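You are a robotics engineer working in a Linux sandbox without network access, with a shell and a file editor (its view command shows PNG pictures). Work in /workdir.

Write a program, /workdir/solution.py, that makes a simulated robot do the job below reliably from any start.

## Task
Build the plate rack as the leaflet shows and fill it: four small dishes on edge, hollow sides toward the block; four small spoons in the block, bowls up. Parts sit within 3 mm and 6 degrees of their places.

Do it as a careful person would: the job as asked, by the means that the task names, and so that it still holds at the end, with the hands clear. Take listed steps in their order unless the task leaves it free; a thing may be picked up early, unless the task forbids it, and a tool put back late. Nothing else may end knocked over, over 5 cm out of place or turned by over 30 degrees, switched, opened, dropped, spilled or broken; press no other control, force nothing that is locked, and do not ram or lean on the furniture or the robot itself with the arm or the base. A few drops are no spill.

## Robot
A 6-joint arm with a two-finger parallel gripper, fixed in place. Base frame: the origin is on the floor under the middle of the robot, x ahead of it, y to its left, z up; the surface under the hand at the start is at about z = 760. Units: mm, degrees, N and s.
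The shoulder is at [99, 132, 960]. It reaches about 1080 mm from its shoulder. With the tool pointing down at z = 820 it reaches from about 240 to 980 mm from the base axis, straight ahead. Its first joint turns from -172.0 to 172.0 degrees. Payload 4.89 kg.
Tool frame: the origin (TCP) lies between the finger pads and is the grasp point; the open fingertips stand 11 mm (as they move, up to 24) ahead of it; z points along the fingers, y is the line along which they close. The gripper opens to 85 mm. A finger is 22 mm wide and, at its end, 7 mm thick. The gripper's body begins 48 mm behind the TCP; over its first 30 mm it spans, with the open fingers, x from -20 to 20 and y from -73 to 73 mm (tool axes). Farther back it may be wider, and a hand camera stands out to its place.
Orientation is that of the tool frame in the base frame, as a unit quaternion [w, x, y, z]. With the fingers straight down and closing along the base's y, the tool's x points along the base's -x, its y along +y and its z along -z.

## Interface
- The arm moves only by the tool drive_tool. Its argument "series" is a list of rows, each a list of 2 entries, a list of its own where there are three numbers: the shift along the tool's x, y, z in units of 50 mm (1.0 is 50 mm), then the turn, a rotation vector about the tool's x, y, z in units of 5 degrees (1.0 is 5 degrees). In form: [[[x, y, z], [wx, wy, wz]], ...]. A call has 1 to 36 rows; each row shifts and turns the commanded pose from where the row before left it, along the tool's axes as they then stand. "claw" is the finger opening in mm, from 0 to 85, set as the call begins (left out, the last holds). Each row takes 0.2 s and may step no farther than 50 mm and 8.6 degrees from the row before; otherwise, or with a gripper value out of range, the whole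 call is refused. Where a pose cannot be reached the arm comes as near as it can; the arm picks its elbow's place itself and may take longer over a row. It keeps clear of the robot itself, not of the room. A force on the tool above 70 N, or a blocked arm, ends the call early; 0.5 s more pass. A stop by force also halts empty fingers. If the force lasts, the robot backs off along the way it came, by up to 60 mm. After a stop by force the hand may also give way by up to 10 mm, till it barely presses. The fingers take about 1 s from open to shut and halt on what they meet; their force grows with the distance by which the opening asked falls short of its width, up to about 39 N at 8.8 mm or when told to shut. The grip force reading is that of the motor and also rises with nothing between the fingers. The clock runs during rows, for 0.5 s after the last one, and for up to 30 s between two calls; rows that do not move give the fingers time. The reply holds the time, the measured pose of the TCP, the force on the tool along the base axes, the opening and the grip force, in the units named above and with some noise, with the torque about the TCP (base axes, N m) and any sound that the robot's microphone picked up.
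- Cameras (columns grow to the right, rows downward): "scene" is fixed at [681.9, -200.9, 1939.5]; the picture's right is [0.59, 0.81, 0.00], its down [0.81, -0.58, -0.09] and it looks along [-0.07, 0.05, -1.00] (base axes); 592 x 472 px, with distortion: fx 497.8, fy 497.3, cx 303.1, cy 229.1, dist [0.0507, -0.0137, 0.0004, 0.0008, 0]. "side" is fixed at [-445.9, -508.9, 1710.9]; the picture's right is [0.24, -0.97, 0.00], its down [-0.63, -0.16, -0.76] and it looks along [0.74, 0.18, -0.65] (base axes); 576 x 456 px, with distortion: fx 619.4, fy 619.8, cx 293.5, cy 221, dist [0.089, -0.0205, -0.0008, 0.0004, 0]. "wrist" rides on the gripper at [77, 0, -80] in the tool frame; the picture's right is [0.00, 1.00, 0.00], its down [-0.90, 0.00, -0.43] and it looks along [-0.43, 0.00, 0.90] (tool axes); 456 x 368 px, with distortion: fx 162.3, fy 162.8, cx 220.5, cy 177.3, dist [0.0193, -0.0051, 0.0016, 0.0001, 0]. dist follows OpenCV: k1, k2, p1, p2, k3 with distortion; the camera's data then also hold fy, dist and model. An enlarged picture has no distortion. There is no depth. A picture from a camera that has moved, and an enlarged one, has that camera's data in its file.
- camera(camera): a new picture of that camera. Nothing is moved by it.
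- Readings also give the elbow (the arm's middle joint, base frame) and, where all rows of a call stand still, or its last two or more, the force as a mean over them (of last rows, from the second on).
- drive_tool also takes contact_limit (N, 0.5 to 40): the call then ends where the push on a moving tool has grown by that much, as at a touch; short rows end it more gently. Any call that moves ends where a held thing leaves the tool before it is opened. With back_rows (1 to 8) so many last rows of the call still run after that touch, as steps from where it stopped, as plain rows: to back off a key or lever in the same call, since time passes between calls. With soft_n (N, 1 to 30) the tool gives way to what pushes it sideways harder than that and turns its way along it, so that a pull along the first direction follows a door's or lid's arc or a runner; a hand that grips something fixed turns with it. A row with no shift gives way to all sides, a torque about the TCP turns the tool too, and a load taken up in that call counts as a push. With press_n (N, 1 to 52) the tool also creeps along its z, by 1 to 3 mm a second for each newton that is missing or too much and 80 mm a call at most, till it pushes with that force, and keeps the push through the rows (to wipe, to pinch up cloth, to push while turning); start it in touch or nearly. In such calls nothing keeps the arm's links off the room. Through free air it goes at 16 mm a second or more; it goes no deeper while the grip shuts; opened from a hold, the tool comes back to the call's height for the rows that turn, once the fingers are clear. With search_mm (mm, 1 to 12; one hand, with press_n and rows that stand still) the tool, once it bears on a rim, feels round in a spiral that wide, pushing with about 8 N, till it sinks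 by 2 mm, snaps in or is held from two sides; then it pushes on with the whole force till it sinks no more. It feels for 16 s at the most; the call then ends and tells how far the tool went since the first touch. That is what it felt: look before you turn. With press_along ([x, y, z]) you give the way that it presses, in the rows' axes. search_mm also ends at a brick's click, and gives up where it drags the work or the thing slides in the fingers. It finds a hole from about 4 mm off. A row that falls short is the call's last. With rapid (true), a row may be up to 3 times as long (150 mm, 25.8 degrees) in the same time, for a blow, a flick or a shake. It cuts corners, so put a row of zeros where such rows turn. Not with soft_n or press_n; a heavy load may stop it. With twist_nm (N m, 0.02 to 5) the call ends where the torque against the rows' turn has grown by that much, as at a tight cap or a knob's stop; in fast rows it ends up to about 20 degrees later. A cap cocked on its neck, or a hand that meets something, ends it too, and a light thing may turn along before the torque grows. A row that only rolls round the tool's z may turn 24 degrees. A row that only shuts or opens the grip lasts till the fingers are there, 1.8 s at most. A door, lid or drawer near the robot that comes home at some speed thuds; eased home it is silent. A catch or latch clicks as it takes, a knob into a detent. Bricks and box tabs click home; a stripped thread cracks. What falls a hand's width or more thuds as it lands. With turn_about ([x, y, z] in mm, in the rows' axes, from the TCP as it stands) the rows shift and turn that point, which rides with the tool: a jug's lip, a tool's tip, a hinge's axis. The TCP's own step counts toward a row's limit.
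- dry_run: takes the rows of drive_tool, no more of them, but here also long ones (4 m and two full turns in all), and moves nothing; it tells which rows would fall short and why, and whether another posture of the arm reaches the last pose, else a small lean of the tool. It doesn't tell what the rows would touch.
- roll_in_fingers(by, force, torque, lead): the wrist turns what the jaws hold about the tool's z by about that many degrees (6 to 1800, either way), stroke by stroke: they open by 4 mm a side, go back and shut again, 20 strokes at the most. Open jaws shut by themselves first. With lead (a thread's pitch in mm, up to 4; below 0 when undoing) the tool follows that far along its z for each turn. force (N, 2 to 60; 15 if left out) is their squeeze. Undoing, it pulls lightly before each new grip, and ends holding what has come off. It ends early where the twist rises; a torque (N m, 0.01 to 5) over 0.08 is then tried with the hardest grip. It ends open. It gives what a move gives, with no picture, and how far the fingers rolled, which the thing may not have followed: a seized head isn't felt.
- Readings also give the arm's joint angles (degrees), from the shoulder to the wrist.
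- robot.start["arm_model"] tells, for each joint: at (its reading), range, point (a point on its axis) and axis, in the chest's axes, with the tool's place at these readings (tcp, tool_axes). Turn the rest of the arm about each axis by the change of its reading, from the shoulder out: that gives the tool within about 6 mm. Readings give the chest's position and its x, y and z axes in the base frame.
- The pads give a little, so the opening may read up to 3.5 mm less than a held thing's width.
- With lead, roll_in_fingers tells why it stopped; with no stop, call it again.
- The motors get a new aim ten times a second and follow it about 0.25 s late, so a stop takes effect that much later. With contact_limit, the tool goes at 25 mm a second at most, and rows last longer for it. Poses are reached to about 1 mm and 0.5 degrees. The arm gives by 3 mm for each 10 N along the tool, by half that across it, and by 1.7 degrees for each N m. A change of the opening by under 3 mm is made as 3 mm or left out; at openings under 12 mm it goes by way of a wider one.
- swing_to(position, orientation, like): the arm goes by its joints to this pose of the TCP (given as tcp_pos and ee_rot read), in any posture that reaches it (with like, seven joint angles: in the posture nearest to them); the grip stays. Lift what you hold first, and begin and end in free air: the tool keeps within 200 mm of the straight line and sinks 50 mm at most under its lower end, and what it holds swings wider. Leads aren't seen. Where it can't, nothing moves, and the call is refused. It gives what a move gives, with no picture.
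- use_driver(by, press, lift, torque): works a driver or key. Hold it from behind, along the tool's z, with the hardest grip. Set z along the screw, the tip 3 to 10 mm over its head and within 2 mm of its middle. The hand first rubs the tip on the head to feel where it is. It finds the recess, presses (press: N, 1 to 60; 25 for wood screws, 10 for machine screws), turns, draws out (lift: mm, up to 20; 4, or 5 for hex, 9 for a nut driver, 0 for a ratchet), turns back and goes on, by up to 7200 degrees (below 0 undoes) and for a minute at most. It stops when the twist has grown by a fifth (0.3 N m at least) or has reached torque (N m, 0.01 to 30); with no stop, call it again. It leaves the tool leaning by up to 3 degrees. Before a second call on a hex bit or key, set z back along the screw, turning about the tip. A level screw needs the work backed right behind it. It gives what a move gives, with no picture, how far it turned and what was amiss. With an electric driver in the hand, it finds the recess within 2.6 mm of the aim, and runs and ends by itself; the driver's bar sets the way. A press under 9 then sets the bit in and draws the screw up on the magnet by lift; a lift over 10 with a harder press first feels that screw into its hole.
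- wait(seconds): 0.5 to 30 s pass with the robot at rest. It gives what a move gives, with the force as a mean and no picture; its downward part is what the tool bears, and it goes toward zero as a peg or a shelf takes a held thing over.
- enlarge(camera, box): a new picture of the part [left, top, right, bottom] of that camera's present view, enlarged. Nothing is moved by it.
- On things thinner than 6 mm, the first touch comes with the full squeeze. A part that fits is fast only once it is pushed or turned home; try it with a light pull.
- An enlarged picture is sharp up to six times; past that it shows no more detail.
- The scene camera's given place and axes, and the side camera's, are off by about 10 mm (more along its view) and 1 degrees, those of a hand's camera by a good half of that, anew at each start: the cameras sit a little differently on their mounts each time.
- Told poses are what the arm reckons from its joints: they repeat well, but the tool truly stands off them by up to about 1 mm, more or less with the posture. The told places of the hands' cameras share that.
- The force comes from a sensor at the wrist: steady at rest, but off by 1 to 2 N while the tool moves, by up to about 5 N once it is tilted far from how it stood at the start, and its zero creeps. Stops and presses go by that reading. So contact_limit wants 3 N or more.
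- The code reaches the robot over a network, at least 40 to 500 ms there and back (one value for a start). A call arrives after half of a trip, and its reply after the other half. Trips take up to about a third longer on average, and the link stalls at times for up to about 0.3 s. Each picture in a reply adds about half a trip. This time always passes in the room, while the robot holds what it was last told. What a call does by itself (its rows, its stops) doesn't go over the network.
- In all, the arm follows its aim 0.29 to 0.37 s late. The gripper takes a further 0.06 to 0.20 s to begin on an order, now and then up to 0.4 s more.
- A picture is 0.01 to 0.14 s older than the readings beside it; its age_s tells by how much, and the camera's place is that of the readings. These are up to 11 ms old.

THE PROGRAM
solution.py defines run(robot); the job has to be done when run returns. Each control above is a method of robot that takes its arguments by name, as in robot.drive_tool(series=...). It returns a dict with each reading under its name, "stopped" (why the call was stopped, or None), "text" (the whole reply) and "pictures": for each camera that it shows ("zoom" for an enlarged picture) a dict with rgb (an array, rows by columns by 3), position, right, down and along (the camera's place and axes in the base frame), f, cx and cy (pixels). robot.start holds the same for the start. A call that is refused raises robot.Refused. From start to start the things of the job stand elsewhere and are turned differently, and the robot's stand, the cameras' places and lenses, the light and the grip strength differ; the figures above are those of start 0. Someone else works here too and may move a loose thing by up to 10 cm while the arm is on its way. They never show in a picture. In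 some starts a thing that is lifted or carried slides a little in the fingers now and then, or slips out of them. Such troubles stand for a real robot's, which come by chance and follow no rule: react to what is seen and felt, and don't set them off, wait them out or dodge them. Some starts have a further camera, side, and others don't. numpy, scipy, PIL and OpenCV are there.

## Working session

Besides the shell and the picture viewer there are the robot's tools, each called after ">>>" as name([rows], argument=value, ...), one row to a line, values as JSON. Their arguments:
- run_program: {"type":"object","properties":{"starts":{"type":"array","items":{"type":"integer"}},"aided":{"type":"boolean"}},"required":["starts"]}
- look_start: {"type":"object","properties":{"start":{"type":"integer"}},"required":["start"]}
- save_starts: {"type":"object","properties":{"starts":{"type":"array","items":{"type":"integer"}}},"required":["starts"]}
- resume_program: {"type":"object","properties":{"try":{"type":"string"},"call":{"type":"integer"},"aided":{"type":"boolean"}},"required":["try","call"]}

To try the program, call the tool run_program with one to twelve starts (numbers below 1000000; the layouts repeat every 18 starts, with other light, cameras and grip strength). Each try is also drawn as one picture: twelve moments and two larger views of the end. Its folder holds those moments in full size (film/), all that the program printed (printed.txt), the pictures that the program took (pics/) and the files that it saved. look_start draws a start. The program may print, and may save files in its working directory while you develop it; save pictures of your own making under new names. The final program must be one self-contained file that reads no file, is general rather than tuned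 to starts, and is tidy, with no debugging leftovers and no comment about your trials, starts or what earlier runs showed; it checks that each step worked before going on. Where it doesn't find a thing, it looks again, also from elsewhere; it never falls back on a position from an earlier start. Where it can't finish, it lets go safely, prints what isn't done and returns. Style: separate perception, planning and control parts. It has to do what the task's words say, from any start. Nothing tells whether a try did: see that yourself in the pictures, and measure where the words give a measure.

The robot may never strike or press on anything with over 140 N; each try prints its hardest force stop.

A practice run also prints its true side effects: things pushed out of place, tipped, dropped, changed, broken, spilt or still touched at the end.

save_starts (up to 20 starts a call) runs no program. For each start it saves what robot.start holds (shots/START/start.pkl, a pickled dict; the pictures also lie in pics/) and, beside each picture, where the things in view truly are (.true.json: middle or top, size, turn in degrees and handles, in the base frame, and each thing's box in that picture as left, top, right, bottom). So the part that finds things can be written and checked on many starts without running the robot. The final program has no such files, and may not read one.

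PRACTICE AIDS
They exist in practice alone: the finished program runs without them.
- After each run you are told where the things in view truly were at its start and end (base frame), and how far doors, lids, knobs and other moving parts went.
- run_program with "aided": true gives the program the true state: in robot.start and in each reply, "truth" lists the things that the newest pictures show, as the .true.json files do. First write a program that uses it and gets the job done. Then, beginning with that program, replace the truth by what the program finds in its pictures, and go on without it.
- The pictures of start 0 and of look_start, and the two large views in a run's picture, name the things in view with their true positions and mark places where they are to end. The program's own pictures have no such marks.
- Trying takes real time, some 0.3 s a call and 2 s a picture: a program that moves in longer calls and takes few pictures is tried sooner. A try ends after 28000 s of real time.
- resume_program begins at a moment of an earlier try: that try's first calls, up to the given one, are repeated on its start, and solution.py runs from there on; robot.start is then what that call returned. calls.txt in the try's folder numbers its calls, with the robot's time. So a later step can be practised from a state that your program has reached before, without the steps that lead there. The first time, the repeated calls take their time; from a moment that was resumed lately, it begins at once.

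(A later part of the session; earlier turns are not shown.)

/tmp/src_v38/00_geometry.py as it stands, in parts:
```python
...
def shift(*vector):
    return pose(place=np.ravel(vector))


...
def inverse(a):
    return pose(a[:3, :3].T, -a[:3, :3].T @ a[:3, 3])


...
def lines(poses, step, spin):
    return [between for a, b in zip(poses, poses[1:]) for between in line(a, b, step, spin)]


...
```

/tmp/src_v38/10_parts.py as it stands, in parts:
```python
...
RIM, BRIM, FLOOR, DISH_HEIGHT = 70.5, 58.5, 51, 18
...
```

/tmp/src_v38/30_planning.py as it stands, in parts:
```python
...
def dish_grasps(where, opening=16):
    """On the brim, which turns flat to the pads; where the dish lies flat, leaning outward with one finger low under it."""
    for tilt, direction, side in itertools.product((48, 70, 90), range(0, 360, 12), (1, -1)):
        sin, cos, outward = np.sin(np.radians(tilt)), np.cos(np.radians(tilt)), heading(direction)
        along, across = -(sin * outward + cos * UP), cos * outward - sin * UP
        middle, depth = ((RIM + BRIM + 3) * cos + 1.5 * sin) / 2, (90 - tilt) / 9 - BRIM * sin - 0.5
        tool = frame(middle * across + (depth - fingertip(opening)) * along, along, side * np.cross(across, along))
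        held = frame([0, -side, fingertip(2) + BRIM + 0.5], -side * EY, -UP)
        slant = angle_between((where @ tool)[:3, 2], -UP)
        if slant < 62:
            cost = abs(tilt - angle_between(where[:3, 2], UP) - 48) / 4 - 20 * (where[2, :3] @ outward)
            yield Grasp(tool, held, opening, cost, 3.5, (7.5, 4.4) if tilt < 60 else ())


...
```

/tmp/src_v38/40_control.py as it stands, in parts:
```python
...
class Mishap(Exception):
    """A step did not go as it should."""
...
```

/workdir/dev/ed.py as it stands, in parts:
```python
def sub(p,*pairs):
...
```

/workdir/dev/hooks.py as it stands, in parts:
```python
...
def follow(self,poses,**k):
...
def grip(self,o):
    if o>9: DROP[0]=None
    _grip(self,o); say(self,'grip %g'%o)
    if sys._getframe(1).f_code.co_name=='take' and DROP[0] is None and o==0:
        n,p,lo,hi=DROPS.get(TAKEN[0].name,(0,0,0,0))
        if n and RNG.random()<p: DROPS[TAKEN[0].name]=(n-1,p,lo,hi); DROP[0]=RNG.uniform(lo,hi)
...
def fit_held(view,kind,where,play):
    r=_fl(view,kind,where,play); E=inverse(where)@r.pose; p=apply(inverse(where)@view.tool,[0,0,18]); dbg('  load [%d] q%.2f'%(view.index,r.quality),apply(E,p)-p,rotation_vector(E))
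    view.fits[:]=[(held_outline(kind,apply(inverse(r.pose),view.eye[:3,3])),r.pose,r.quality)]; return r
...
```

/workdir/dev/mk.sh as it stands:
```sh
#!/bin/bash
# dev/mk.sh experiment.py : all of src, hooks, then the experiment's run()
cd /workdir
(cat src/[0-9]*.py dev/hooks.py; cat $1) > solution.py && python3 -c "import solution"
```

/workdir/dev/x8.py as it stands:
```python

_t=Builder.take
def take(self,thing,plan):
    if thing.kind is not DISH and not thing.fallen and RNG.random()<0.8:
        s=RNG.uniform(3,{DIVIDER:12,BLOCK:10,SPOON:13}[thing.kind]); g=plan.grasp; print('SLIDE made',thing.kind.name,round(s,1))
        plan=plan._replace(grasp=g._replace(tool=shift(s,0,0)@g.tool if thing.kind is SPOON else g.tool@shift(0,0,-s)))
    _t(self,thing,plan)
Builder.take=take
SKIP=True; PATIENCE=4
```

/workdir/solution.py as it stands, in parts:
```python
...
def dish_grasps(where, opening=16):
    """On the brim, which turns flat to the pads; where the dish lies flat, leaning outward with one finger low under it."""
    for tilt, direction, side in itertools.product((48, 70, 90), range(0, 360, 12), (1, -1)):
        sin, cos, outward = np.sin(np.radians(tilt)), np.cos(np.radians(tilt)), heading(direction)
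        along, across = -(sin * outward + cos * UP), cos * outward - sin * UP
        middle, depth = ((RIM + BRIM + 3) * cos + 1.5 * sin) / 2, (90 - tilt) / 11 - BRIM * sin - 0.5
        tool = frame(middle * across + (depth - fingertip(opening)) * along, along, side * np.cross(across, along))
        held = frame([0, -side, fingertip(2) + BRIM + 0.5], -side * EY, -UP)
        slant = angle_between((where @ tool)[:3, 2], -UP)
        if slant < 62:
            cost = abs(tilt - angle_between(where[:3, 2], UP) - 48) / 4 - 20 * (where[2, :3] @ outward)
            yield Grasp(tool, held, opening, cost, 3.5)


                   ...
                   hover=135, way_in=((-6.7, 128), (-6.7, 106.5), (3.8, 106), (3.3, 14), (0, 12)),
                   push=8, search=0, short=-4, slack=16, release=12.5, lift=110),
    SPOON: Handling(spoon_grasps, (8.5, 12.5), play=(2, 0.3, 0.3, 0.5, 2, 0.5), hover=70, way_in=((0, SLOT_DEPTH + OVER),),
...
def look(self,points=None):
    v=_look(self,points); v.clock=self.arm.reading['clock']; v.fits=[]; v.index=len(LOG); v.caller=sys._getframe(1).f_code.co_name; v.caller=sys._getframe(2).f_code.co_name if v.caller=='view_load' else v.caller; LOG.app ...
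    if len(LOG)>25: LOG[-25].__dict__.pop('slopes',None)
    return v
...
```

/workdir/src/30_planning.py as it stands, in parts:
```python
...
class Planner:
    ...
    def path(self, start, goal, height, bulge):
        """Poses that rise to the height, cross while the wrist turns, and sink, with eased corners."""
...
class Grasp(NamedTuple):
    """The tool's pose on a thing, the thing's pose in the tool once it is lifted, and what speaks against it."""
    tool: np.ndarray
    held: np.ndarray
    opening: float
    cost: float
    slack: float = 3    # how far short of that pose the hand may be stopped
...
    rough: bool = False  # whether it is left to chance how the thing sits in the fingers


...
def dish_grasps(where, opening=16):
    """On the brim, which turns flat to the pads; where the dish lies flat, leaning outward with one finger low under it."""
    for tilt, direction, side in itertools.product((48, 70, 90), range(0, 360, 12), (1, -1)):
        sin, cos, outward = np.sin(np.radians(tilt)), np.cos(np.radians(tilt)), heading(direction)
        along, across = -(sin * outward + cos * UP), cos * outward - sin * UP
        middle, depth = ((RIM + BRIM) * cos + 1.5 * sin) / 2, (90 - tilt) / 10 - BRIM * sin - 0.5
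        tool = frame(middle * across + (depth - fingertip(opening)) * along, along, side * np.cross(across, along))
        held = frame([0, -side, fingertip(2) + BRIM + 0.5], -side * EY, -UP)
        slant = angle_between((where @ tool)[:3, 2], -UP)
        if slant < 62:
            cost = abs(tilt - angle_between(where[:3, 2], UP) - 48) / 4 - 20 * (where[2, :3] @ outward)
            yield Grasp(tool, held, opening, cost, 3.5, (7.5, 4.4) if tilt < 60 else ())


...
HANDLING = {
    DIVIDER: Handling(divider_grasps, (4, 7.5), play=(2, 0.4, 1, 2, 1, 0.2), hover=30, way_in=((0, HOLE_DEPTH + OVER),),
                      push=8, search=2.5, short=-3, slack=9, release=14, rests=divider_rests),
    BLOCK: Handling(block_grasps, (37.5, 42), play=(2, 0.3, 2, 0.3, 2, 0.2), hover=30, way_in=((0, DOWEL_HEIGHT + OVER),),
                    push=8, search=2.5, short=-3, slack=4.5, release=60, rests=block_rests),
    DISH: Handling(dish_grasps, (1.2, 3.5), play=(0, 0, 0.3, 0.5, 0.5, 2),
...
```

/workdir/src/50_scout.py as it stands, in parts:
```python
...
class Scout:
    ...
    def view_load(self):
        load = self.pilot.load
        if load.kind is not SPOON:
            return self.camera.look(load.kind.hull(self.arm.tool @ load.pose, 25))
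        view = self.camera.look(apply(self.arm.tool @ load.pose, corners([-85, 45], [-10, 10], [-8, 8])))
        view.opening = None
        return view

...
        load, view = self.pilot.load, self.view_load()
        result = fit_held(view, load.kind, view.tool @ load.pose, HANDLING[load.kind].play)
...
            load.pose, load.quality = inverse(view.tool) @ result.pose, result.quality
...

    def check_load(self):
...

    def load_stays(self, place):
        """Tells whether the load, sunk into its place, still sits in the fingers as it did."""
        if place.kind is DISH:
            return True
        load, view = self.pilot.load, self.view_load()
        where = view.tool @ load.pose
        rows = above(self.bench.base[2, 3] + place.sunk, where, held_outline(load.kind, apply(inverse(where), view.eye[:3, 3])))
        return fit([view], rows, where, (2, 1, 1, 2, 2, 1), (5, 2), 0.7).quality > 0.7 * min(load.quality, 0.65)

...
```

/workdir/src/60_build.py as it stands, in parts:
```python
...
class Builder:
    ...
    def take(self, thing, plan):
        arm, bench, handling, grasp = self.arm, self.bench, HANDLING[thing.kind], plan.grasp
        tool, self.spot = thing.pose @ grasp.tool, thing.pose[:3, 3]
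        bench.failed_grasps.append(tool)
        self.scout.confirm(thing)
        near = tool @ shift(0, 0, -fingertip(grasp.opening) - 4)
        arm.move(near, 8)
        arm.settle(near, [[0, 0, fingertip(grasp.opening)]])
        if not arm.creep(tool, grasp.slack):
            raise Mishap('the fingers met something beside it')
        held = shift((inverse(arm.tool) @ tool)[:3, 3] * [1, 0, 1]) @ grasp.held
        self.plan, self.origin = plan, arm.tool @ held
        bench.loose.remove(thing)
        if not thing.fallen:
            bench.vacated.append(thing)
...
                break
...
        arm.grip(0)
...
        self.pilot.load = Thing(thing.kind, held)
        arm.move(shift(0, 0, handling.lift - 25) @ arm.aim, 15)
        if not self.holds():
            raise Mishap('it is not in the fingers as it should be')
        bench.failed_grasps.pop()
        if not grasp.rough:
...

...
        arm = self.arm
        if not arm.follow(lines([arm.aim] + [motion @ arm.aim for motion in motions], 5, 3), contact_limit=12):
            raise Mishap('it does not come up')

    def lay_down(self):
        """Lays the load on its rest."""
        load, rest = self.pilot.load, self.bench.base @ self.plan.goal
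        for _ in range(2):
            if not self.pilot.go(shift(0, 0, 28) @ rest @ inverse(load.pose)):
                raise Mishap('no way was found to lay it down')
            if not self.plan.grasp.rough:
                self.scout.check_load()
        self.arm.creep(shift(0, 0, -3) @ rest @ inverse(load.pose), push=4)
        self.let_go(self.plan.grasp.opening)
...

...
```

```bash
cd /workdir; python3 - <<'E'
import sys; sys.path.insert(0,'dev')
from ed import sub
sub('src/30_planning.py',
("    rough: bool = False","    nips: tuple = ()    # the openings through which strong fingers shut while it begins to rise\n    rough: bool = False"),
("cost, 3.5)","cost, 3.5, (7.5, 4.4) if tilt < 60 else ())"),
("(90 - tilt) / 11 - BRIM","(90 - tilt) / 10 - BRIM"),
("((RIM + BRIM + 3) * cos","((RIM + BRIM) * cos"),
("lift=110","lift=95"))
sub('src/60_build.py',
("""        arm.grip(0)
        if not arm.follow(lines([arm.aim] + [motion @ arm.aim for motion in plan.way_up], 5, 3), contact_limit=12):
            raise Mishap('it does not come up')
""","""        for nip in grasp.nips:
            arm.grip(nip)
            if arm.reading['grip_force'] < 12:
                break
            self.hoist([shift(0, 0, 15)])
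        arm.grip(0)
        self.hoist(plan.way_up)
"""),
("""            self.scout.check_load()

    def lay_down""","""            self.scout.measure_load()

    def hoist(self, motions):
        arm = self.arm
        if not arm.follow(lines([arm.aim] + [motion @ arm.aim for motion in motions], 5, 3), contact_limit=12):
            raise Mishap('it does not come up')

    def lay_down"""))
sub('src/50_scout.py',
(("    def check_load(self):","    def load_stays"),'''    def measure_load(self):
        """Measures how the load sits in the fingers; tells whether it is seen there."""
        load, view = self.pilot.load, self.view_load()
        result = fit_held(view, load.kind, view.tool @ load.pose, HANDLING[load.kind].play)
        if result.quality > 0.3:
            load.pose, load.quality = inverse(view.tool) @ result.pose, result.quality
        return result.quality > 0.3

    def check_load(self):
        if not self.measure_load():
            raise Mishap(f'the {self.pilot.load.kind.name} is not seen in the fingers')

'''))
E
sed -i "s/v.caller=sys._getframe(2).f_code.co_name if v.caller=='view_load' else v.caller;/v.caller=sys._getframe(2).f_code.co_name.replace('measure_load','check_load') if v.caller=='view_load' else v.caller;/" dev/hooks.py
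source dev/d.sh; d 039_start32 1200 1920 150 | grep -v "fit inspect\|fit confirm"
```

```text
t1215 !! SLIDE made divider 8.6
t1215 == take divider w 20.0  merit 17 direct z [ 0.    0.41 -0.91] at [ 0. -6. 14.]
t1222   creep True [ 0.65 -0.13  0.59] F [0.3, -1.6, -1.1]
t1224 grip 0 [ 386.6 -464.   909.1] F [0.1, -1.64, -0.78] w 6.0 g 19.5  
t1229   load [157] q0.57 [1.41 0.43 0.32] [ 1.89 -0.94  0.03]
t1229 == deliver divider w 5.7 
t1236   fit fit_rack 176 [158] q0.69 n173 [0.83 0.14 0.  ] [ 0.    0.   -0.16]
t1238   load [159] q0.74 [-8.39  2.53  2.11] [14.92  1.56 -0.18]
t1245   creep True [0.34 0.15 0.37] F [-0.5, -0.6, -0.8]
t1254   creep False [-0.76 -0.55 19.97] F [-0.2, -1.2, 0.0]
t1269   search [-0.9 -1.5 -6.2]
t1271   fit fit_rack 176 [160] q0.61 n146 [-6.84  2.67  0.  ] [0.   0.   1.17]
t1273   load [161] q0.67 [ 8.94 -4.1   0.23] [-20.44  -0.54  -0.1 ]
t1282   creep True [-0.42 -0.12  1.09] F [-1.0, -2.3, 1.8]
t1292   creep False [ 0.08  0.18 21.19] F [-0.3, -2.8, -0.3]
t1310   search [-0.4  2.  -5.8]
t1313   fit fit_rack 176 [162] q0.67 n157 [-2.1   2.45  0.  ] [ 0.    0.   -0.67]
t1314   load [163] q0.61 [ 0.14 -2.9  -1.38] [-14.32  -0.21  -0.07]
t1321   creep True [ 0.81  0.48 -2.2 ] F [-0.4, -4.0, 0.9]
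t1331   creep False [ 0.01 -0.12 18.6 ] F [-0.2, -3.7, -0.5]
t1349   search [ 3.2 -1.1 -3.8]
t1352   fit fit_rack 176 [164] q0.72 n167 [-0.91  0.41  0.  ] [0.   0.   0.07]
t1353   load [165] q0.58 [-0.17 -1.84 -1.76] [-10.87  -0.41  -0.12]
t1359   creep False [-0.5   0.23 -2.97] F [-0.1, -4.5, -2.5]
t1369   creep False [ 0.1   0.93 12.13] F [0.1, -4.9, -0.8]
t1388   search [ 2.6 -0.8 -1.1]
t1390   fit fit_rack 176 [166] q0.66 n149 [-2.55  0.91  0.  ] [ 0.    0.   -0.21]
t1392   load [167] q0.55 [ 0.21 -0.05 -0.53] [ 0.05 -0.87 -0.14]
t1392 !! Divider: it does not go in.
t1392 == recover divider w 5.7 #10
t1428   fit fit_rack 176 [171] q0.58 n176 [-0.37  0.31  0.  ] [ 0.  0. -0.]
t1428   fit fit_rack 176 [172] q0.65 n176 [-0.4  -0.27  0.  ] [0.   0.   0.03]
t1428 == deliver divider w 5.7 
t1437   fit fit_rack 176 [173] q0.62 n153 [-0.25 -0.02  0.  ] [0.   0.   0.02]
t1438   load [174] q0.54 [0.73 1.51 4.23] [26.44 -0.68 -0.08]
t1449   creep True [-0.12  0.2  -0.25] F [0.0, -2.9, -1.4]
t1458   creep False [ 0.68  0.   17.45] F [0.0, -2.8, -0.8]
t1477   search [ 2.1 -2.7 -8.2]
t1480   fit fit_rack 176 [175] q0.22 n174 [-2.43 -2.8   0.  ] [0.   0.   0.16]
t1480 !! Divider: the base has moved.
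t1480 == recover divider w 5.7 #11
t1516   fit fit_rack 176 [179] q0.33 n176 [-0.11 -3.09  0.  ] [0.   0.   0.71]
t1516   fit fit_rack 176 [180] q0.35 n175 [-0.22 -1.18  0.  ] [0.   0.   0.08]
t1516 == deliver divider w 5.7 
t1525   fit fit_rack 176 [181] q0.43 n175 [1.28 1.38 0.  ] [ 0.    0.   -0.29]
t1525 !! Divider: the base has moved.
t1525 == recover divider w 5.7 #12
t1561   fit fit_rack 176 [185] q0.32 n175 [ 0.18 -2.68  0.  ] [0.   0.   0.66]
t1561   fit fit_rack 176 [186] q0.35 n174 [ 0.02 -0.83  0.  ] [0.   0.   0.08]
t1577   creep False [-0.55 -0.08 10.97] F [-0.6, -1.6, -1.1]
t1580 grip 14 [ 387.2 -466.3  921.1] F [-0.12, -1.77, -0.79] w 14.0 g 0.1  
t1613   review divider [187, 188] xx--- 0.55 0.58 0.13 0.08 0.04
t1684   stock 28s blo 0.73(331,-322,827) dis 0.68(842,-144,785) div 0.55(351,-489,894) spo 0.72(237,-543,780) spo 0.71(215,-566,780) dis 0.63(826,90,7
t1684   truth (408,-401,780) tilt 86 (359,-489,833) tilt 6 (338,-510,833) tilt 4
t1684 == pick divider w 85.3 #13
t1748 == take divider w 15.6  merit 2 rest [  80. -100.] z [ 0. -1. -0.] at [-28.  16. -80.]
t1760   creep True [0.35 0.34 2.64] F [-0.5, -1.0, 0.4]
t1763 grip 0 [ 430.8 -372.1  793.5] F [-0.91, -1.1, 0.91] w 6.0 g 19.2  
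t1767   load [208] q0.76 [-0.24 -0.01 -0.29] [-0.74 -0.12  0.02]
t1767 == lay_down  w 6.0 
t1767 no route lay_down [ 564.88 -259.08  830.26] 3 25
t1767 !! Divider: no way was found to lay it down.
t1767 == recover divider w 6.0 #14
t1802   fit fit_rack 176 [212] q0.43 n176 [-0.19 -1.34  0.  ] [0.   0.   0.37]
t1802   fit fit_rack 176 [213] q0.37 n176 [-1.66  0.42  0.  ] [ 0.    0.   -0.18]
t1802 == lay_down  w 6.0 
t1811   load [214] q0.83 [ 0.43 -0.11 -0.24] [2.41 0.06 0.02]
t1814   load [215] q0.85 [-0.02 -0.04  0.1 ] [ 0.21 -0.02  0.02]
t1820   creep False [ 0.29 -0.04  8.09] F [-0.8, -1.4, 1.9]
t1823 grip 16 [ 567.5 -259.6  807.5] F [-1.1, -0.85, 0.85] w 16.1 g 0.1  
t1824 == pick divider w 16.1 #15
t1852 == take divider w 16.1  merit 12 direct z [ 0.   -0.82 -0.57] at [0. 7. 5.]
t1865   creep True [ 0.05 -0.05 -0.36] F [0.1, -1.1, -0.3]
t1868 grip 0 [ 487.4 -218.5  792. ] F [0.03, -1.16, -0.21] w 5.7 g 19.0  
t1880   load [221] q0.73 [ 0.76 -0.46  1.23] [-4.2  -0.44 -0.08]
t1880 == deliver divider w 5.7 
t1888   fit fit_rack 176 [222] q0.36 n119 [-0.04  2.42  0.  ] [ 0.    0.   -0.86]
t1888 !! Divider: the base has moved.
t1909   creep True [-0.91 -0.7  -0.18] F [0.3, -1.8, 1.3]
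t1912 grip 14 [ 487.1 -218.8  791.6] F [-0.09, -1.76, 0.06] w 14.0 g 0.0  
t1918 !! Not done, since a divider could not be set in. Not on the rack: 3 x divider, 1 x block, 4 x dish, 4 x spoon.
```

```bash
cd /workdir; dev/mk.sh dev/x8.py
```

```text
(no output)
```

>>> run_program(starts=[32,22,40,42], aided=true)

```text
start 32: the program ran to its end; ended at 1448 s after 897 calls; force stops 0; side effects: none; picture: runs/041_start32/film.png
truly, at the start (base frame, mm): plate rack base middle [571.0, -263.0, 776.0], turned -138.0 degrees; wire divider middle [429.0, -420.0, 833.0], turned -135.0 degrees; wire divider middle [406.0, -442.0, 833.0], turned -135.0 degrees; wire divider middle [384.0, -465.0, 833.0], turned -135.0 degrees; wire divider middle [361.0, -487.0, 833.0], turned -135.0 degrees; wire divider middle [338.0, -510.0, 833.0], turned -135.0 degrees; small steel dish middle [825.0, 89.0, 777.0], turned 49.0 degrees; small steel dish middle [717.0, -37.0, 777.0], turned 49.0 degrees; small steel dish middle [1008.0, 22.0, 777.0], turned -136.0 degrees; small steel dish middle [843.0, -145.0, 777.0], turned 49.0 degrees; spoon block middle [332.0, -323.0, 798.0], turned -40.0 degrees; small steel spoon middle [283.0, -499.0, 778.0], turned -135.0 degrees; small steel spoon middle [260.0, -522.0, 778.0], turned -135.0 degrees; small steel spoon middle [238.0, -545.0, 778.0], turned -135.0 degrees; small steel spoon middle [215.0, -567.0, 778.0], turned -135.0 degrees; small blue board middle [315.0, -477.0, 771.0], turned -135.0 degrees
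truly, at the end (base frame, mm): plate rack base middle [571.0, -260.0, 776.0], turned -139.0 degrees; wire divider middle [681.0, -183.0, 786.0], turned 41.0 degrees; wire divider middle [584.0, -275.0, 788.0], turned -99.0 degrees; wire divider middle [384.0, -465.0, 833.0], turned -135.0 degrees; wire divider middle [361.0, -488.0, 833.0], turned -135.0 degrees; wire divider middle [338.0, -510.0, 833.0], turned -135.0 degrees; small steel dish middle [825.0, 89.0, 777.0], turned 49.0 degrees; small steel dish middle [717.0, -37.0, 777.0], turned 49.0 degrees; small steel dish middle [1008.0, 22.0, 777.0], turned -136.0 degrees; small steel dish middle [843.0, -145.0, 777.0], turned 49.0 degrees; spoon block middle [332.0, -323.0, 798.0], turned -40.0 degrees; small steel spoon middle [283.0, -499.0, 778.0], turned -135.0 degrees; small steel spoon middle [260.0, -522.0, 778.0], turned -135.0 degrees; small steel spoon middle [238.0, -545.0, 778.0], turned -135.0 degrees; small steel spoon middle [215.0, -567.0, 778.0], turned -135.0 degrees; plate rack leaflet middle [661.0, -449.0, 893.0], turned -135.0 degrees
t295 SLIDE made divider 10.8
t482 Divider: one is not in its place.
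t817 Divider: the divider is not seen in the fingers.
t862 Divider: the divider is not seen in the fingers.
t1189 Divider: none can be taken.
t1442 Divider: none can be taken.
t1447 Not done, since a divider could not be set in. Not on the rack: 5 x divider, 1 x block, 4 x dish, 4 x spoon.

start 22: the program ran to its end; ended at 1807 s after 1091 calls; force stops 0; side effects: none; picture: runs/041_start22/film.png
truly, at the start (base frame, mm): plate rack base middle [650.0, -340.0, 776.0], turned -135.0 degrees; wire divider middle [500.0, -490.0, 833.0], turned -135.0 degrees; wire divider middle [477.0, -513.0, 833.0], turned -135.0 degrees; wire divider middle [454.0, -536.0, 833.0], turned -135.0 degrees; wire divider middle [432.0, -558.0, 833.0], turned -135.0 degrees; wire divider middle [409.0, -581.0, 833.0], turned -135.0 degrees; small steel dish middle [926.0, 21.0, 777.0], turned 43.0 degrees; small steel dish middle [804.0, -92.0, 777.0], turned 43.0 degrees; small steel dish middle [1085.0, -74.0, 777.0], turned -145.0 degrees; small steel dish middle [957.0, -231.0, 777.0], turned 52.0 degrees; spoon block middle [491.0, -296.0, 790.0], turned 101.0 degrees; small steel spoon middle [353.0, -570.0, 778.0], turned -135.0 degrees; small steel spoon middle [331.0, -593.0, 778.0], turned -135.0 degrees; small steel spoon middle [308.0, -615.0, 778.0], turned -135.0 degrees; small steel spoon middle [286.0, -638.0, 778.0], turned -135.0 degrees
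truly, at the end (base frame, mm): plate rack base middle [651.0, -342.0, 776.0], turned -138.0 degrees; wire divider middle [745.0, -256.0, 831.0], turned -138.0 degrees; wire divider middle [723.0, -276.0, 831.0], turned -138.0 degrees; wire divider middle [701.0, -296.0, 831.0], turned -138.0 degrees; wire divider middle [679.0, -317.0, 831.0], turned -138.0 degrees; wire divider middle [654.0, -339.0, 831.0], turned -138.0 degrees; small steel dish middle [716.0, -285.0, 850.0], turned -45.0 degrees; small steel dish middle [668.0, -322.0, 850.0], turned -45.0 degrees; small steel dish middle [736.0, -264.0, 849.0], turned 132.0 degrees; small steel dish middle [691.0, -303.0, 850.0], turned -46.0 degrees; spoon block middle [584.0, -403.0, 810.0], turned 42.0 degrees; small steel spoon middle [617.0, -439.0, 864.0], turned -138.0 degrees; small steel spoon middle [593.0, -414.0, 864.0], turned -138.0 degrees; small steel spoon middle [577.0, -394.0, 864.0], turned -138.0 degrees; small steel spoon middle [557.0, -372.0, 864.0], turned -138.0 degrees; plate rack leaflet middle [732.0, -520.0, 893.0], turned -135.0 degrees
t166 SLIDE made divider 8.4
t280 SLIDE made divider 3.6
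t371 SLIDE made divider 11.9
t520 Divider: it does not go in.
t720 SLIDE made divider 10.4
t920 SLIDE made block 9.8
t1497 SLIDE made spoon 10.9
t1576 SLIDE made spoon 6.3
t1656 SLIDE made spoon 8.5
t1739 SLIDE made spoon 11.6

start 40: the program ran to its end; ended at 2919 s after 1502 calls; force stops 0; side effects: none; picture: runs/041_start40/film.png
truly, at the start (base frame, mm): plate rack base middle [651.0, -339.0, 776.0], turned -135.0 degrees; wire divider middle [500.0, -490.0, 833.0], turned -135.0 degrees; wire divider middle [477.0, -513.0, 833.0], turned -135.0 degrees; wire divider middle [454.0, -536.0, 833.0], turned -135.0 degrees; wire divider middle [432.0, -558.0, 833.0], turned -135.0 degrees; wire divider middle [409.0, -581.0, 833.0], turned -135.0 degrees; small steel dish middle [926.0, 21.0, 777.0], turned 43.0 degrees; small steel dish middle [804.0, -92.0, 777.0], turned 43.0 degrees; small steel dish middle [1085.0, -74.0, 777.0], turned -145.0 degrees; small steel dish middle [957.0, -231.0, 777.0], turned 52.0 degrees; spoon block middle [491.0, -296.0, 790.0], turned 101.0 degrees; small steel spoon middle [354.0, -570.0, 778.0], turned -135.0 degrees; small steel spoon middle [331.0, -593.0, 778.0], turned -135.0 degrees; small steel spoon middle [308.0, -615.0, 778.0], turned -135.0 degrees; small steel spoon middle [286.0, -638.0, 778.0], turned -135.0 degrees; large blue board middle [921.0, -96.0, 764.0], turned -137.0 degrees
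truly, at the end (base frame, mm): plate rack base middle [654.0, -339.0, 776.0], turned -135.0 degrees; wire divider middle [744.0, -248.0, 831.0], turned -135.0 degrees; wire divider middle [723.0, -270.0, 831.0], turned -135.0 degrees; wire divider middle [702.0, -291.0, 831.0], turned -135.0 degrees; wire divider middle [681.0, -312.0, 831.0], turned -135.0 degrees; wire divider middle [657.0, -335.0, 831.0], turned -135.0 degrees; small steel dish middle [713.0, -280.0, 849.0], turned -38.0 degrees; small steel dish middle [670.0, -318.0, 850.0], turned -42.0 degrees; small steel dish middle [736.0, -257.0, 849.0], turned 134.0 degrees; small steel dish middle [692.0, -298.0, 849.0], turned -43.0 degrees; spoon block middle [590.0, -403.0, 810.0], turned 45.0 degrees; small steel spoon middle [625.0, -437.0, 864.0], turned -135.0 degrees; small steel spoon middle [603.0, -415.0, 864.0], turned -135.0 degrees; small steel spoon middle [582.0, -395.0, 864.0], turned -135.0 degrees; small steel spoon middle [560.0, -372.0, 864.0], turned -135.0 degrees; plate rack leaflet middle [732.0, -520.0, 893.0], turned -135.0 degrees
t225 SLIDE made divider 11.2
t380 SLIDE made divider 9.9
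t509 SLIDE made divider 6.1
t755 SLIDE made divider 4.7
t869 SLIDE made block 7.3
t870 Block: it is no longer where it was seen.
t1500 Dish: the arm was stopped: stopped in row 35: the held thing left the tool; the commanded pose is now the measured one.
t1704 Dish: one is not where it was seen.
t1917 Dish: one is not where it was seen.
t2138 Dish: one is not where it was seen.
t2327 Dish: one is not where it was seen.
t2327 SKIP a dish could not be set in
t2494 SLIDE made spoon 6.5
t2719 SLIDE made spoon 6.3
t2830 SLIDE made spoon 9.6

start 42: the program ran to its end; ended at 1605 s after 1121 calls; force stops 0; side effects: none; picture: runs/041_start42/film.png
truly, at the start (base frame, mm): plate rack base middle [509.0, -269.0, 776.0], turned -135.0 degrees; wire divider middle [358.0, -420.0, 833.0], turned -135.0 degrees; wire divider middle [336.0, -442.0, 833.0], turned -135.0 degrees; wire divider middle [313.0, -465.0, 833.0], turned -135.0 degrees; wire divider middle [290.0, -487.0, 833.0], turned -135.0 degrees; wire divider middle [268.0, -510.0, 833.0], turned -135.0 degrees; small steel dish middle [765.0, 74.0, 777.0], turned 45.0 degrees; small steel dish middle [648.0, -44.0, 777.0], turned 45.0 degrees; small steel dish middle [938.0, -47.0, 777.0], turned 80.0 degrees; small steel dish middle [798.0, -208.0, 777.0], turned -124.0 degrees; spoon block middle [344.0, -240.0, 790.0], turned 110.0 degrees; small steel spoon middle [212.0, -499.0, 778.0], turned -135.0 degrees; small steel spoon middle [190.0, -522.0, 778.0], turned -135.0 degrees; small steel spoon middle [167.0, -545.0, 778.0], turned -135.0 degrees; small steel spoon middle [144.0, -567.0, 778.0], turned -135.0 degrees; small blue board middle [244.0, -477.0, 771.0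], turned -135.0 degrees
truly, at the end (base frame, mm): plate rack base middle [511.0, -268.0, 776.0], turned -136.0 degrees; wire divider middle [604.0, -180.0, 831.0], turned -136.0 degrees; wire divider middle [582.0, -201.0, 831.0], turned -136.0 degrees; wire divider middle [560.0, -221.0, 831.0], turned -136.0 degrees; wire divider middle [538.0, -242.0, 831.0], turned -136.0 degrees; wire divider middle [515.0, -265.0, 831.0], turned -137.0 degrees; small steel dish middle [573.0, -208.0, 849.0], turned -45.0 degrees; small steel dish middle [531.0, -251.0, 849.0], turned -47.0 degrees; small steel dish middle [594.0, -186.0, 850.0], turned -37.0 degrees; small steel dish middle [552.0, -229.0, 849.0], turned 140.0 degrees; spoon block middle [446.0, -330.0, 810.0], turned 43.0 degrees; small steel spoon middle [479.0, -366.0, 864.0], turned -137.0 degrees; small steel spoon middle [458.0, -343.0, 864.0], turned -137.0 degrees; small steel spoon middle [435.0, -320.0, 864.0], turned -136.0 degrees; small steel spoon middle [417.0, -300.0, 864.0], turned -136.0 degrees; plate rack leaflet middle [590.0, -449.0, 893.0], turned -135.0 degrees
t330 SLIDE made divider 11.4
t491 SLIDE made divider 5.0
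t573 SLIDE made divider 8.8
t730 Dish: it does not come up.
t1325 SLIDE made spoon 9.7
t1394 SLIDE made spoon 5.0
```

```bash
cd /workdir; ls; ls dev src; wc -l src/*.py; cat dev/d.sh; cat dev/mk.sh
```

```text
dev
mont.py
pics
runs
shots
solution.py
src
start0
tab.py
dev:
ba.py
body10.py
body11.py
cal3.pkl
cases.py
d.sh
e1.py
e10.py
e11.py
e12.py
e13.py
e14.py
e15.py
e2.py
e3.py
e4.py
e5.py
e6.py
e7.py
e8.py
e9.py
ed.py
embed.py
feas.py
fit.py
he0.npy
head.py
hooks.py
kin.py
lib0.py
lib1.py
mk.sh
mkset.py
none.py
ortho.py
resume.py
t1.py
t10.py
t11.py
t12.py
t13.py
t14.py
t15.py
t16.py
t17.py
t18.py
t19.py
t2.py
t20.py
t21.py
t22.py
t23.py
t24.py
t25.py
t26.py
t27.py
t28.py
t29.py
t3.py
t30.py
t31.py
t32.py
t33.py
t34.py
t35.py
t36.py
t37.py
t38.py
t39.py
t4.py
t40.py
t41.py
t42.py
t43.py
t44.py
t45.py
t46.py
t47.py
t48.py
t49.py
t5.py
t50.py
t51.py
t52.py
t6.py
t7.py
t8.py
t9.py
tools.py
x1.py
x2.py
x3.py
x4.py
x5.py
x6.py
x7.py
x8.py
x9.py

src:
00_geometry.py
10_parts.py
15_hand.py
20_perception.py
22_search.py
30_planning.py
40_control.py
50_scout.py
60_build.py
  117 src/00_geometry.py
  197 src/10_parts.py
   32 src/15_hand.py
  171 src/20_perception.py
  298 src/22_search.py
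  444 src/30_planning.py
  153 src/40_control.py
  216 src/50_scout.py
  252 src/60_build.py
 1880 total
d () 
{ 
    grep -v "dry run\|no route overlook" runs/$1/debug.txt | awk -v a=$2 -v b=$3 '{t=substr($1,2)+0} t>=a&&t<=b' | cut -c1-${4:-200}
}
#!/bin/bash
# dev/mk.sh experiment.py : all of src, hooks, then the experiment's run()
cd /workdir
(cat src/[0-9]*.py dev/hooks.py; cat $1) > solution.py && python3 -c "import solution"
```

```bash
cd /workdir; cat src/60_build.py
```

```text
# ----------------------------------------------------------------------------------------
# The job: building
# ----------------------------------------------------------------------------------------

PATIENCE = 10   # how many mishaps in a row are borne


class Builder:
    """Works through the leaflet's steps."""

    def __init__(self, robot):
        self.arm, self.bench = Arm(robot), Bench()
        self.pilot = Pilot(self.arm, self.bench)
        self.scout = Scout(self.pilot)
        self.plan = self.origin = self.spot = None

    def build(self):
        self.scout.begin()
        mishaps, fewest, upset = 0, len(PLACES), None
        while self.bench.free_places():
            place = self.bench.next_place()
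            try:
                if upset:
                    self.recover(upset, give_back=mishaps % 3 == 0)
                else:
                    self.bring(place)
                upset = None
            except Mishap as mishap:
                print(f'{place.kind.name.capitalize()}: {mishap}.')
                mishaps, upset = mishaps + 1, place.kind
                if self.pilot.load:
                    self.spot = self.arm.tool[:3, 3]
                if mishaps > PATIENCE:
                    raise Mishap(f'a {place.kind.name} could not be set in') from mishap
            if len(self.bench.free_places()) < fewest:
                mishaps, fewest = 0, len(self.bench.free_places())
        self.pilot.rise()

    def bring(self, place):
        """Fills a place; on the way, things may have to be laid down elsewhere."""
        for _ in range(4):
            if not self.pilot.load:
                self.pick(place)
            if self.plan.direct:
                self.deliver(place)
                return self.release(place)
            self.lay_down()
        raise Mishap('no grasp takes it to its place')

    def holds(self):
        if self.pilot.load is None:
            return False
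        least, most = HANDLING[self.pilot.load.kind].width
        return (0.8 if self.plan.grasp.rough else least) < self.arm.opening < most

    def recover(self, kind, give_back):
        """Gets clear, and looks anew at whatever may have changed."""
        arm, pilot = self.arm, self.pilot
        arm.rest()
        if arm.opening < 0.8:
            pilot.load = None
        if not pilot.load and arm.aim[2, 3] < self.bench.table + 300:
            self.let_go(arm.opening + 10)
        pilot.rise()
        self.scout.find_base()
        if pilot.load and (give_back or not self.holds()):
            self.give_back()
        if not pilot.load:
            self.bench.admit(self.scout.review(kind))
            self.scout.survey(kind, self.spot)

    def let_go(self, opening):
        self.arm.grip(min(opening, 85))
        self.pilot.load = None
        self.pilot.withdraw(self.arm.aim @ shift(0, 0, -45))

    def give_back(self):
        """Sets the load down where it was taken, or else on a free spot further along the row."""
        pilot, load, handling = self.pilot, self.pilot.load, HANDLING[self.pilot.load.kind]
        for aside in sorted(range(-240, 241, 30), key=abs):
            tool = shift(aside * self.bench.leaflet[:3, 0]) @ self.origin @ inverse(load.pose)
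            free = distances(moved_balls(shift(0, 0, 10) @ tool @ load.pose, load.kind.balls), self.bench.things()).min() > 0
            if (free or not aside) and pilot.go(shift(0, 0, handling.lift + 40) @ tool):
                self.spot = tool[:3, 3]
                self.arm.creep(shift(0, 0, -20 if aside else 0) @ tool)
                return self.let_go(max(handling.release, self.arm.opening + 8))
        raise Mishap('no way was found to put it back')

    def pick(self, place):
        """Takes a fallen part if there is one, else the nearest that can be taken."""
        bench = self.bench
        for thing in sorted((thing for thing in bench.loose if thing.kind is place.kind), key=lambda thing: (
                bench.doubts(thing), -thing.quality if thing.fallen else apart(thing.pose, bench.base)[0])):
            if thing in bench.loose and self.scout.inspect(thing):
                plans = GraspPlanner(self.pilot.kinematics, bench, thing).plans(place)
                if self.make_room(thing, place, plans[0].merit if plans else -np.inf) or self.take_by(thing, plans):
                    return
            elif bench.lacks(place.kind):
                self.spot = thing.pose[:3, 3]
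                raise Mishap('one is not where it was seen')
        raise Mishap('none can be taken')

    def make_room(self, thing, place, merit):
        """Takes the block away from where it was laid out, if it hems in a fallen thing; tells whether it did."""
        bench, kinematics = self.bench, self.pilot.kinematics
        blocks = [other for other in bench.loose if other.kind is BLOCK and other is not thing and not other.fallen]
        if not blocks or not thing.fallen or merit > -12:
            return False
        plans = GraspPlanner(kinematics, bench, thing, blocks[0]).plans(place)
        return bool(plans) and plans[0].merit > merit + 10 and self.scout.inspect(blocks[0]) \
            and self.take_by(blocks[0], GraspPlanner(kinematics, bench, blocks[0]).asides())

    def take_by(self, thing, plans):
        """Takes a thing by the first plan to which there is a route; tells whether there was one."""
        for plan in plans[:8]:
            if self.pilot.go(thing.pose @ plan.grasp.tool @ shift(0, 0, -40), plan.grasp.opening):
                self.take(thing, plan)
                return True
        return False

    def take(self, thing, plan):
        arm, bench, handling, grasp = self.arm, self.bench, HANDLING[thing.kind], plan.grasp
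        tool, self.spot = thing.pose @ grasp.tool, thing.pose[:3, 3]
        bench.failed_grasps.append(tool)
        self.scout.confirm(thing)
        near = tool @ shift(0, 0, -fingertip(grasp.opening) - 4)
        arm.move(near, 8)
        arm.settle(near, [[0, 0, fingertip(grasp.opening)]])
        if not arm.creep(tool, grasp.slack):
            raise Mishap('the fingers met something beside it')
        held = shift((inverse(arm.tool) @ tool)[:3, 3] * [1, 0, 1]) @ grasp.held
        self.plan, self.origin = plan, arm.tool @ held
        bench.loose.remove(thing)
        if not thing.fallen:
            bench.vacated.append(thing)
        for nip in grasp.nips:
            arm.grip(nip)
            if arm.reading['grip_force'] < 12:
                break
            self.hoist([shift(0, 0, 15)])
        arm.grip(0)
        self.hoist(plan.way_up)
        self.pilot.load = Thing(thing.kind, held)
        arm.move(shift(0, 0, handling.lift - 25) @ arm.aim, 15)
        if not self.holds():
            raise Mishap('it is not in the fingers as it should be')
        bench.failed_grasps.pop()
        if not grasp.rough:
            self.scout.measure_load()

    def hoist(self, motions):
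        arm = self.arm
        if not arm.follow(lines([arm.aim] + [motion @ arm.aim for motion in motions], 5, 3), contact_limit=12):
            raise Mishap('it does not come up')

    def lay_down(self):
        """Lays the load on its rest."""
        load, rest = self.pilot.load, self.bench.base @ self.plan.goal
        for _ in range(2):
            if not self.pilot.go(shift(0, 0, 28) @ rest @ inverse(load.pose)):
                raise Mishap('no way was found to lay it down')
            if not self.plan.grasp.rough:
                self.scout.check_load()
        self.arm.creep(shift(0, 0, -3) @ rest @ inverse(load.pose), push=4)
        self.let_go(self.plan.grasp.opening)
        self.bench.loose.append(Thing(load.kind, rest, FALLEN[load.kind], SURE))

    def deliver(self, place):
        arm, load, handling, base = self.arm, self.pilot.load, HANDLING[place.kind], self.bench.base

        def carrying(along, up, across=0.0):
            return base @ shift(along, across, up) @ self.plan.goal @ inverse(load.pose)

        along, up = handling.way_in[0]
        if not self.pilot.go(carrying(along, handling.hover)):
            raise Mishap('no way was found to carry it')
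        if place.kind is SPOON:
            base = self.scout.sight_slots()
        else:
            self.scout.follow_base(3 if place.kind is DISH else 0)
            base = self.bench.base
        self.scout.check_load()
        if Planner(self.pilot.kinematics, self.bench.solids()).clearance(carrying(0, 0)) < -15:
            raise Mishap('it sits too far off in the fingers')
        for along, up in handling.way_in[:-1]:
            if not arm.creep(carrying(along, up), 4):
                raise Mishap('it met something on its way in')
        up = handling.way_in[-1][1]
        for across in (0, 0, 1.5, -1.5, 3, -3) if place.kind is SPOON else (0, 0, 0, 0):
            if self.lower(carrying(0, up, across), carrying(0, handling.short, across)) and self.scout.load_stays(place):
                return
            arm.move(shift(0, 0, carrying(0, up + 2)[2, 3] - arm.aim[2, 3]) @ arm.aim, 6)
            if handling.search:
                self.scout.follow_base()
                base = self.bench.base
            self.scout.check_load()
        raise Mishap('it does not go in')

    def lower(self, over, goal):
        """Feels the load down from just over its seat; tells whether it went in.  One that touches early has slid in the fingers."""
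        arm, load, handling = self.arm, self.pilot.load, HANDLING[self.pilot.load.kind]
        arm.creep(over)
        if arm.tool[2, 3] < over[2, 3] + 2:
            hull = load.kind.hull(load.pose)
            arm.settle(over, hull[np.argsort(apply(over, hull)[:, 2])[:4]])
            if not arm.creep(goal, handling.slack, handling.push) and handling.search:
                arm.search(handling.search, handling.push)
        if not self.holds():
            raise Mishap('it has left the fingers')
        early, down = arm.tool[2, 3] - over[2, 3] + OVER, downhill(arm.tool)
        if early > 20:
            raise Mishap('it met something on its way in')
        if early > 2 and down[2] < -0.3:
            load.pose = inverse(arm.tool) @ shift(min(early / -down[2], 15) * down) @ arm.tool @ load.pose
        return apart(arm.tool, goal)[0] < handling.slack

    def release(self, place):
        bench = self.bench
        self.let_go(HANDLING[place.kind].release)
        bench.built.append(place)
        self.spot = (bench.base @ place.pose)[:3, 3]
        if HANDLING[place.kind].search:
            self.scout.follow_base()
        filled = len(bench.built)
        self.scout.review(place.kind)
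        if len(bench.built) < filled:
            raise Mishap('one is not in its place')
        if not bench.free_places(place.kind):
            bench.loose = [thing for thing in bench.loose if thing.kind is not place.kind]

    def give_up(self):
        """Sets down what is held and takes the hand clear."""
        try:
            self.arm.rest()
            if self.holds():
                self.pilot.rise()
                self.give_back()
            self.pilot.rise()
        except Mishap as mishap:
            print(f'While clearing up: {mishap}.')


def run(robot):
    builder = Builder(robot)
    try:
        builder.build()
    except Mishap as mishap:
        builder.give_up()
        left = [f'{len(places)} x {places[0].kind.name}' for places in map(builder.bench.free_places, HANDLING) if places]
        print(f'Not done, since {mishap}. Not on the rack: {", ".join(left) or "nothing"}.')
```

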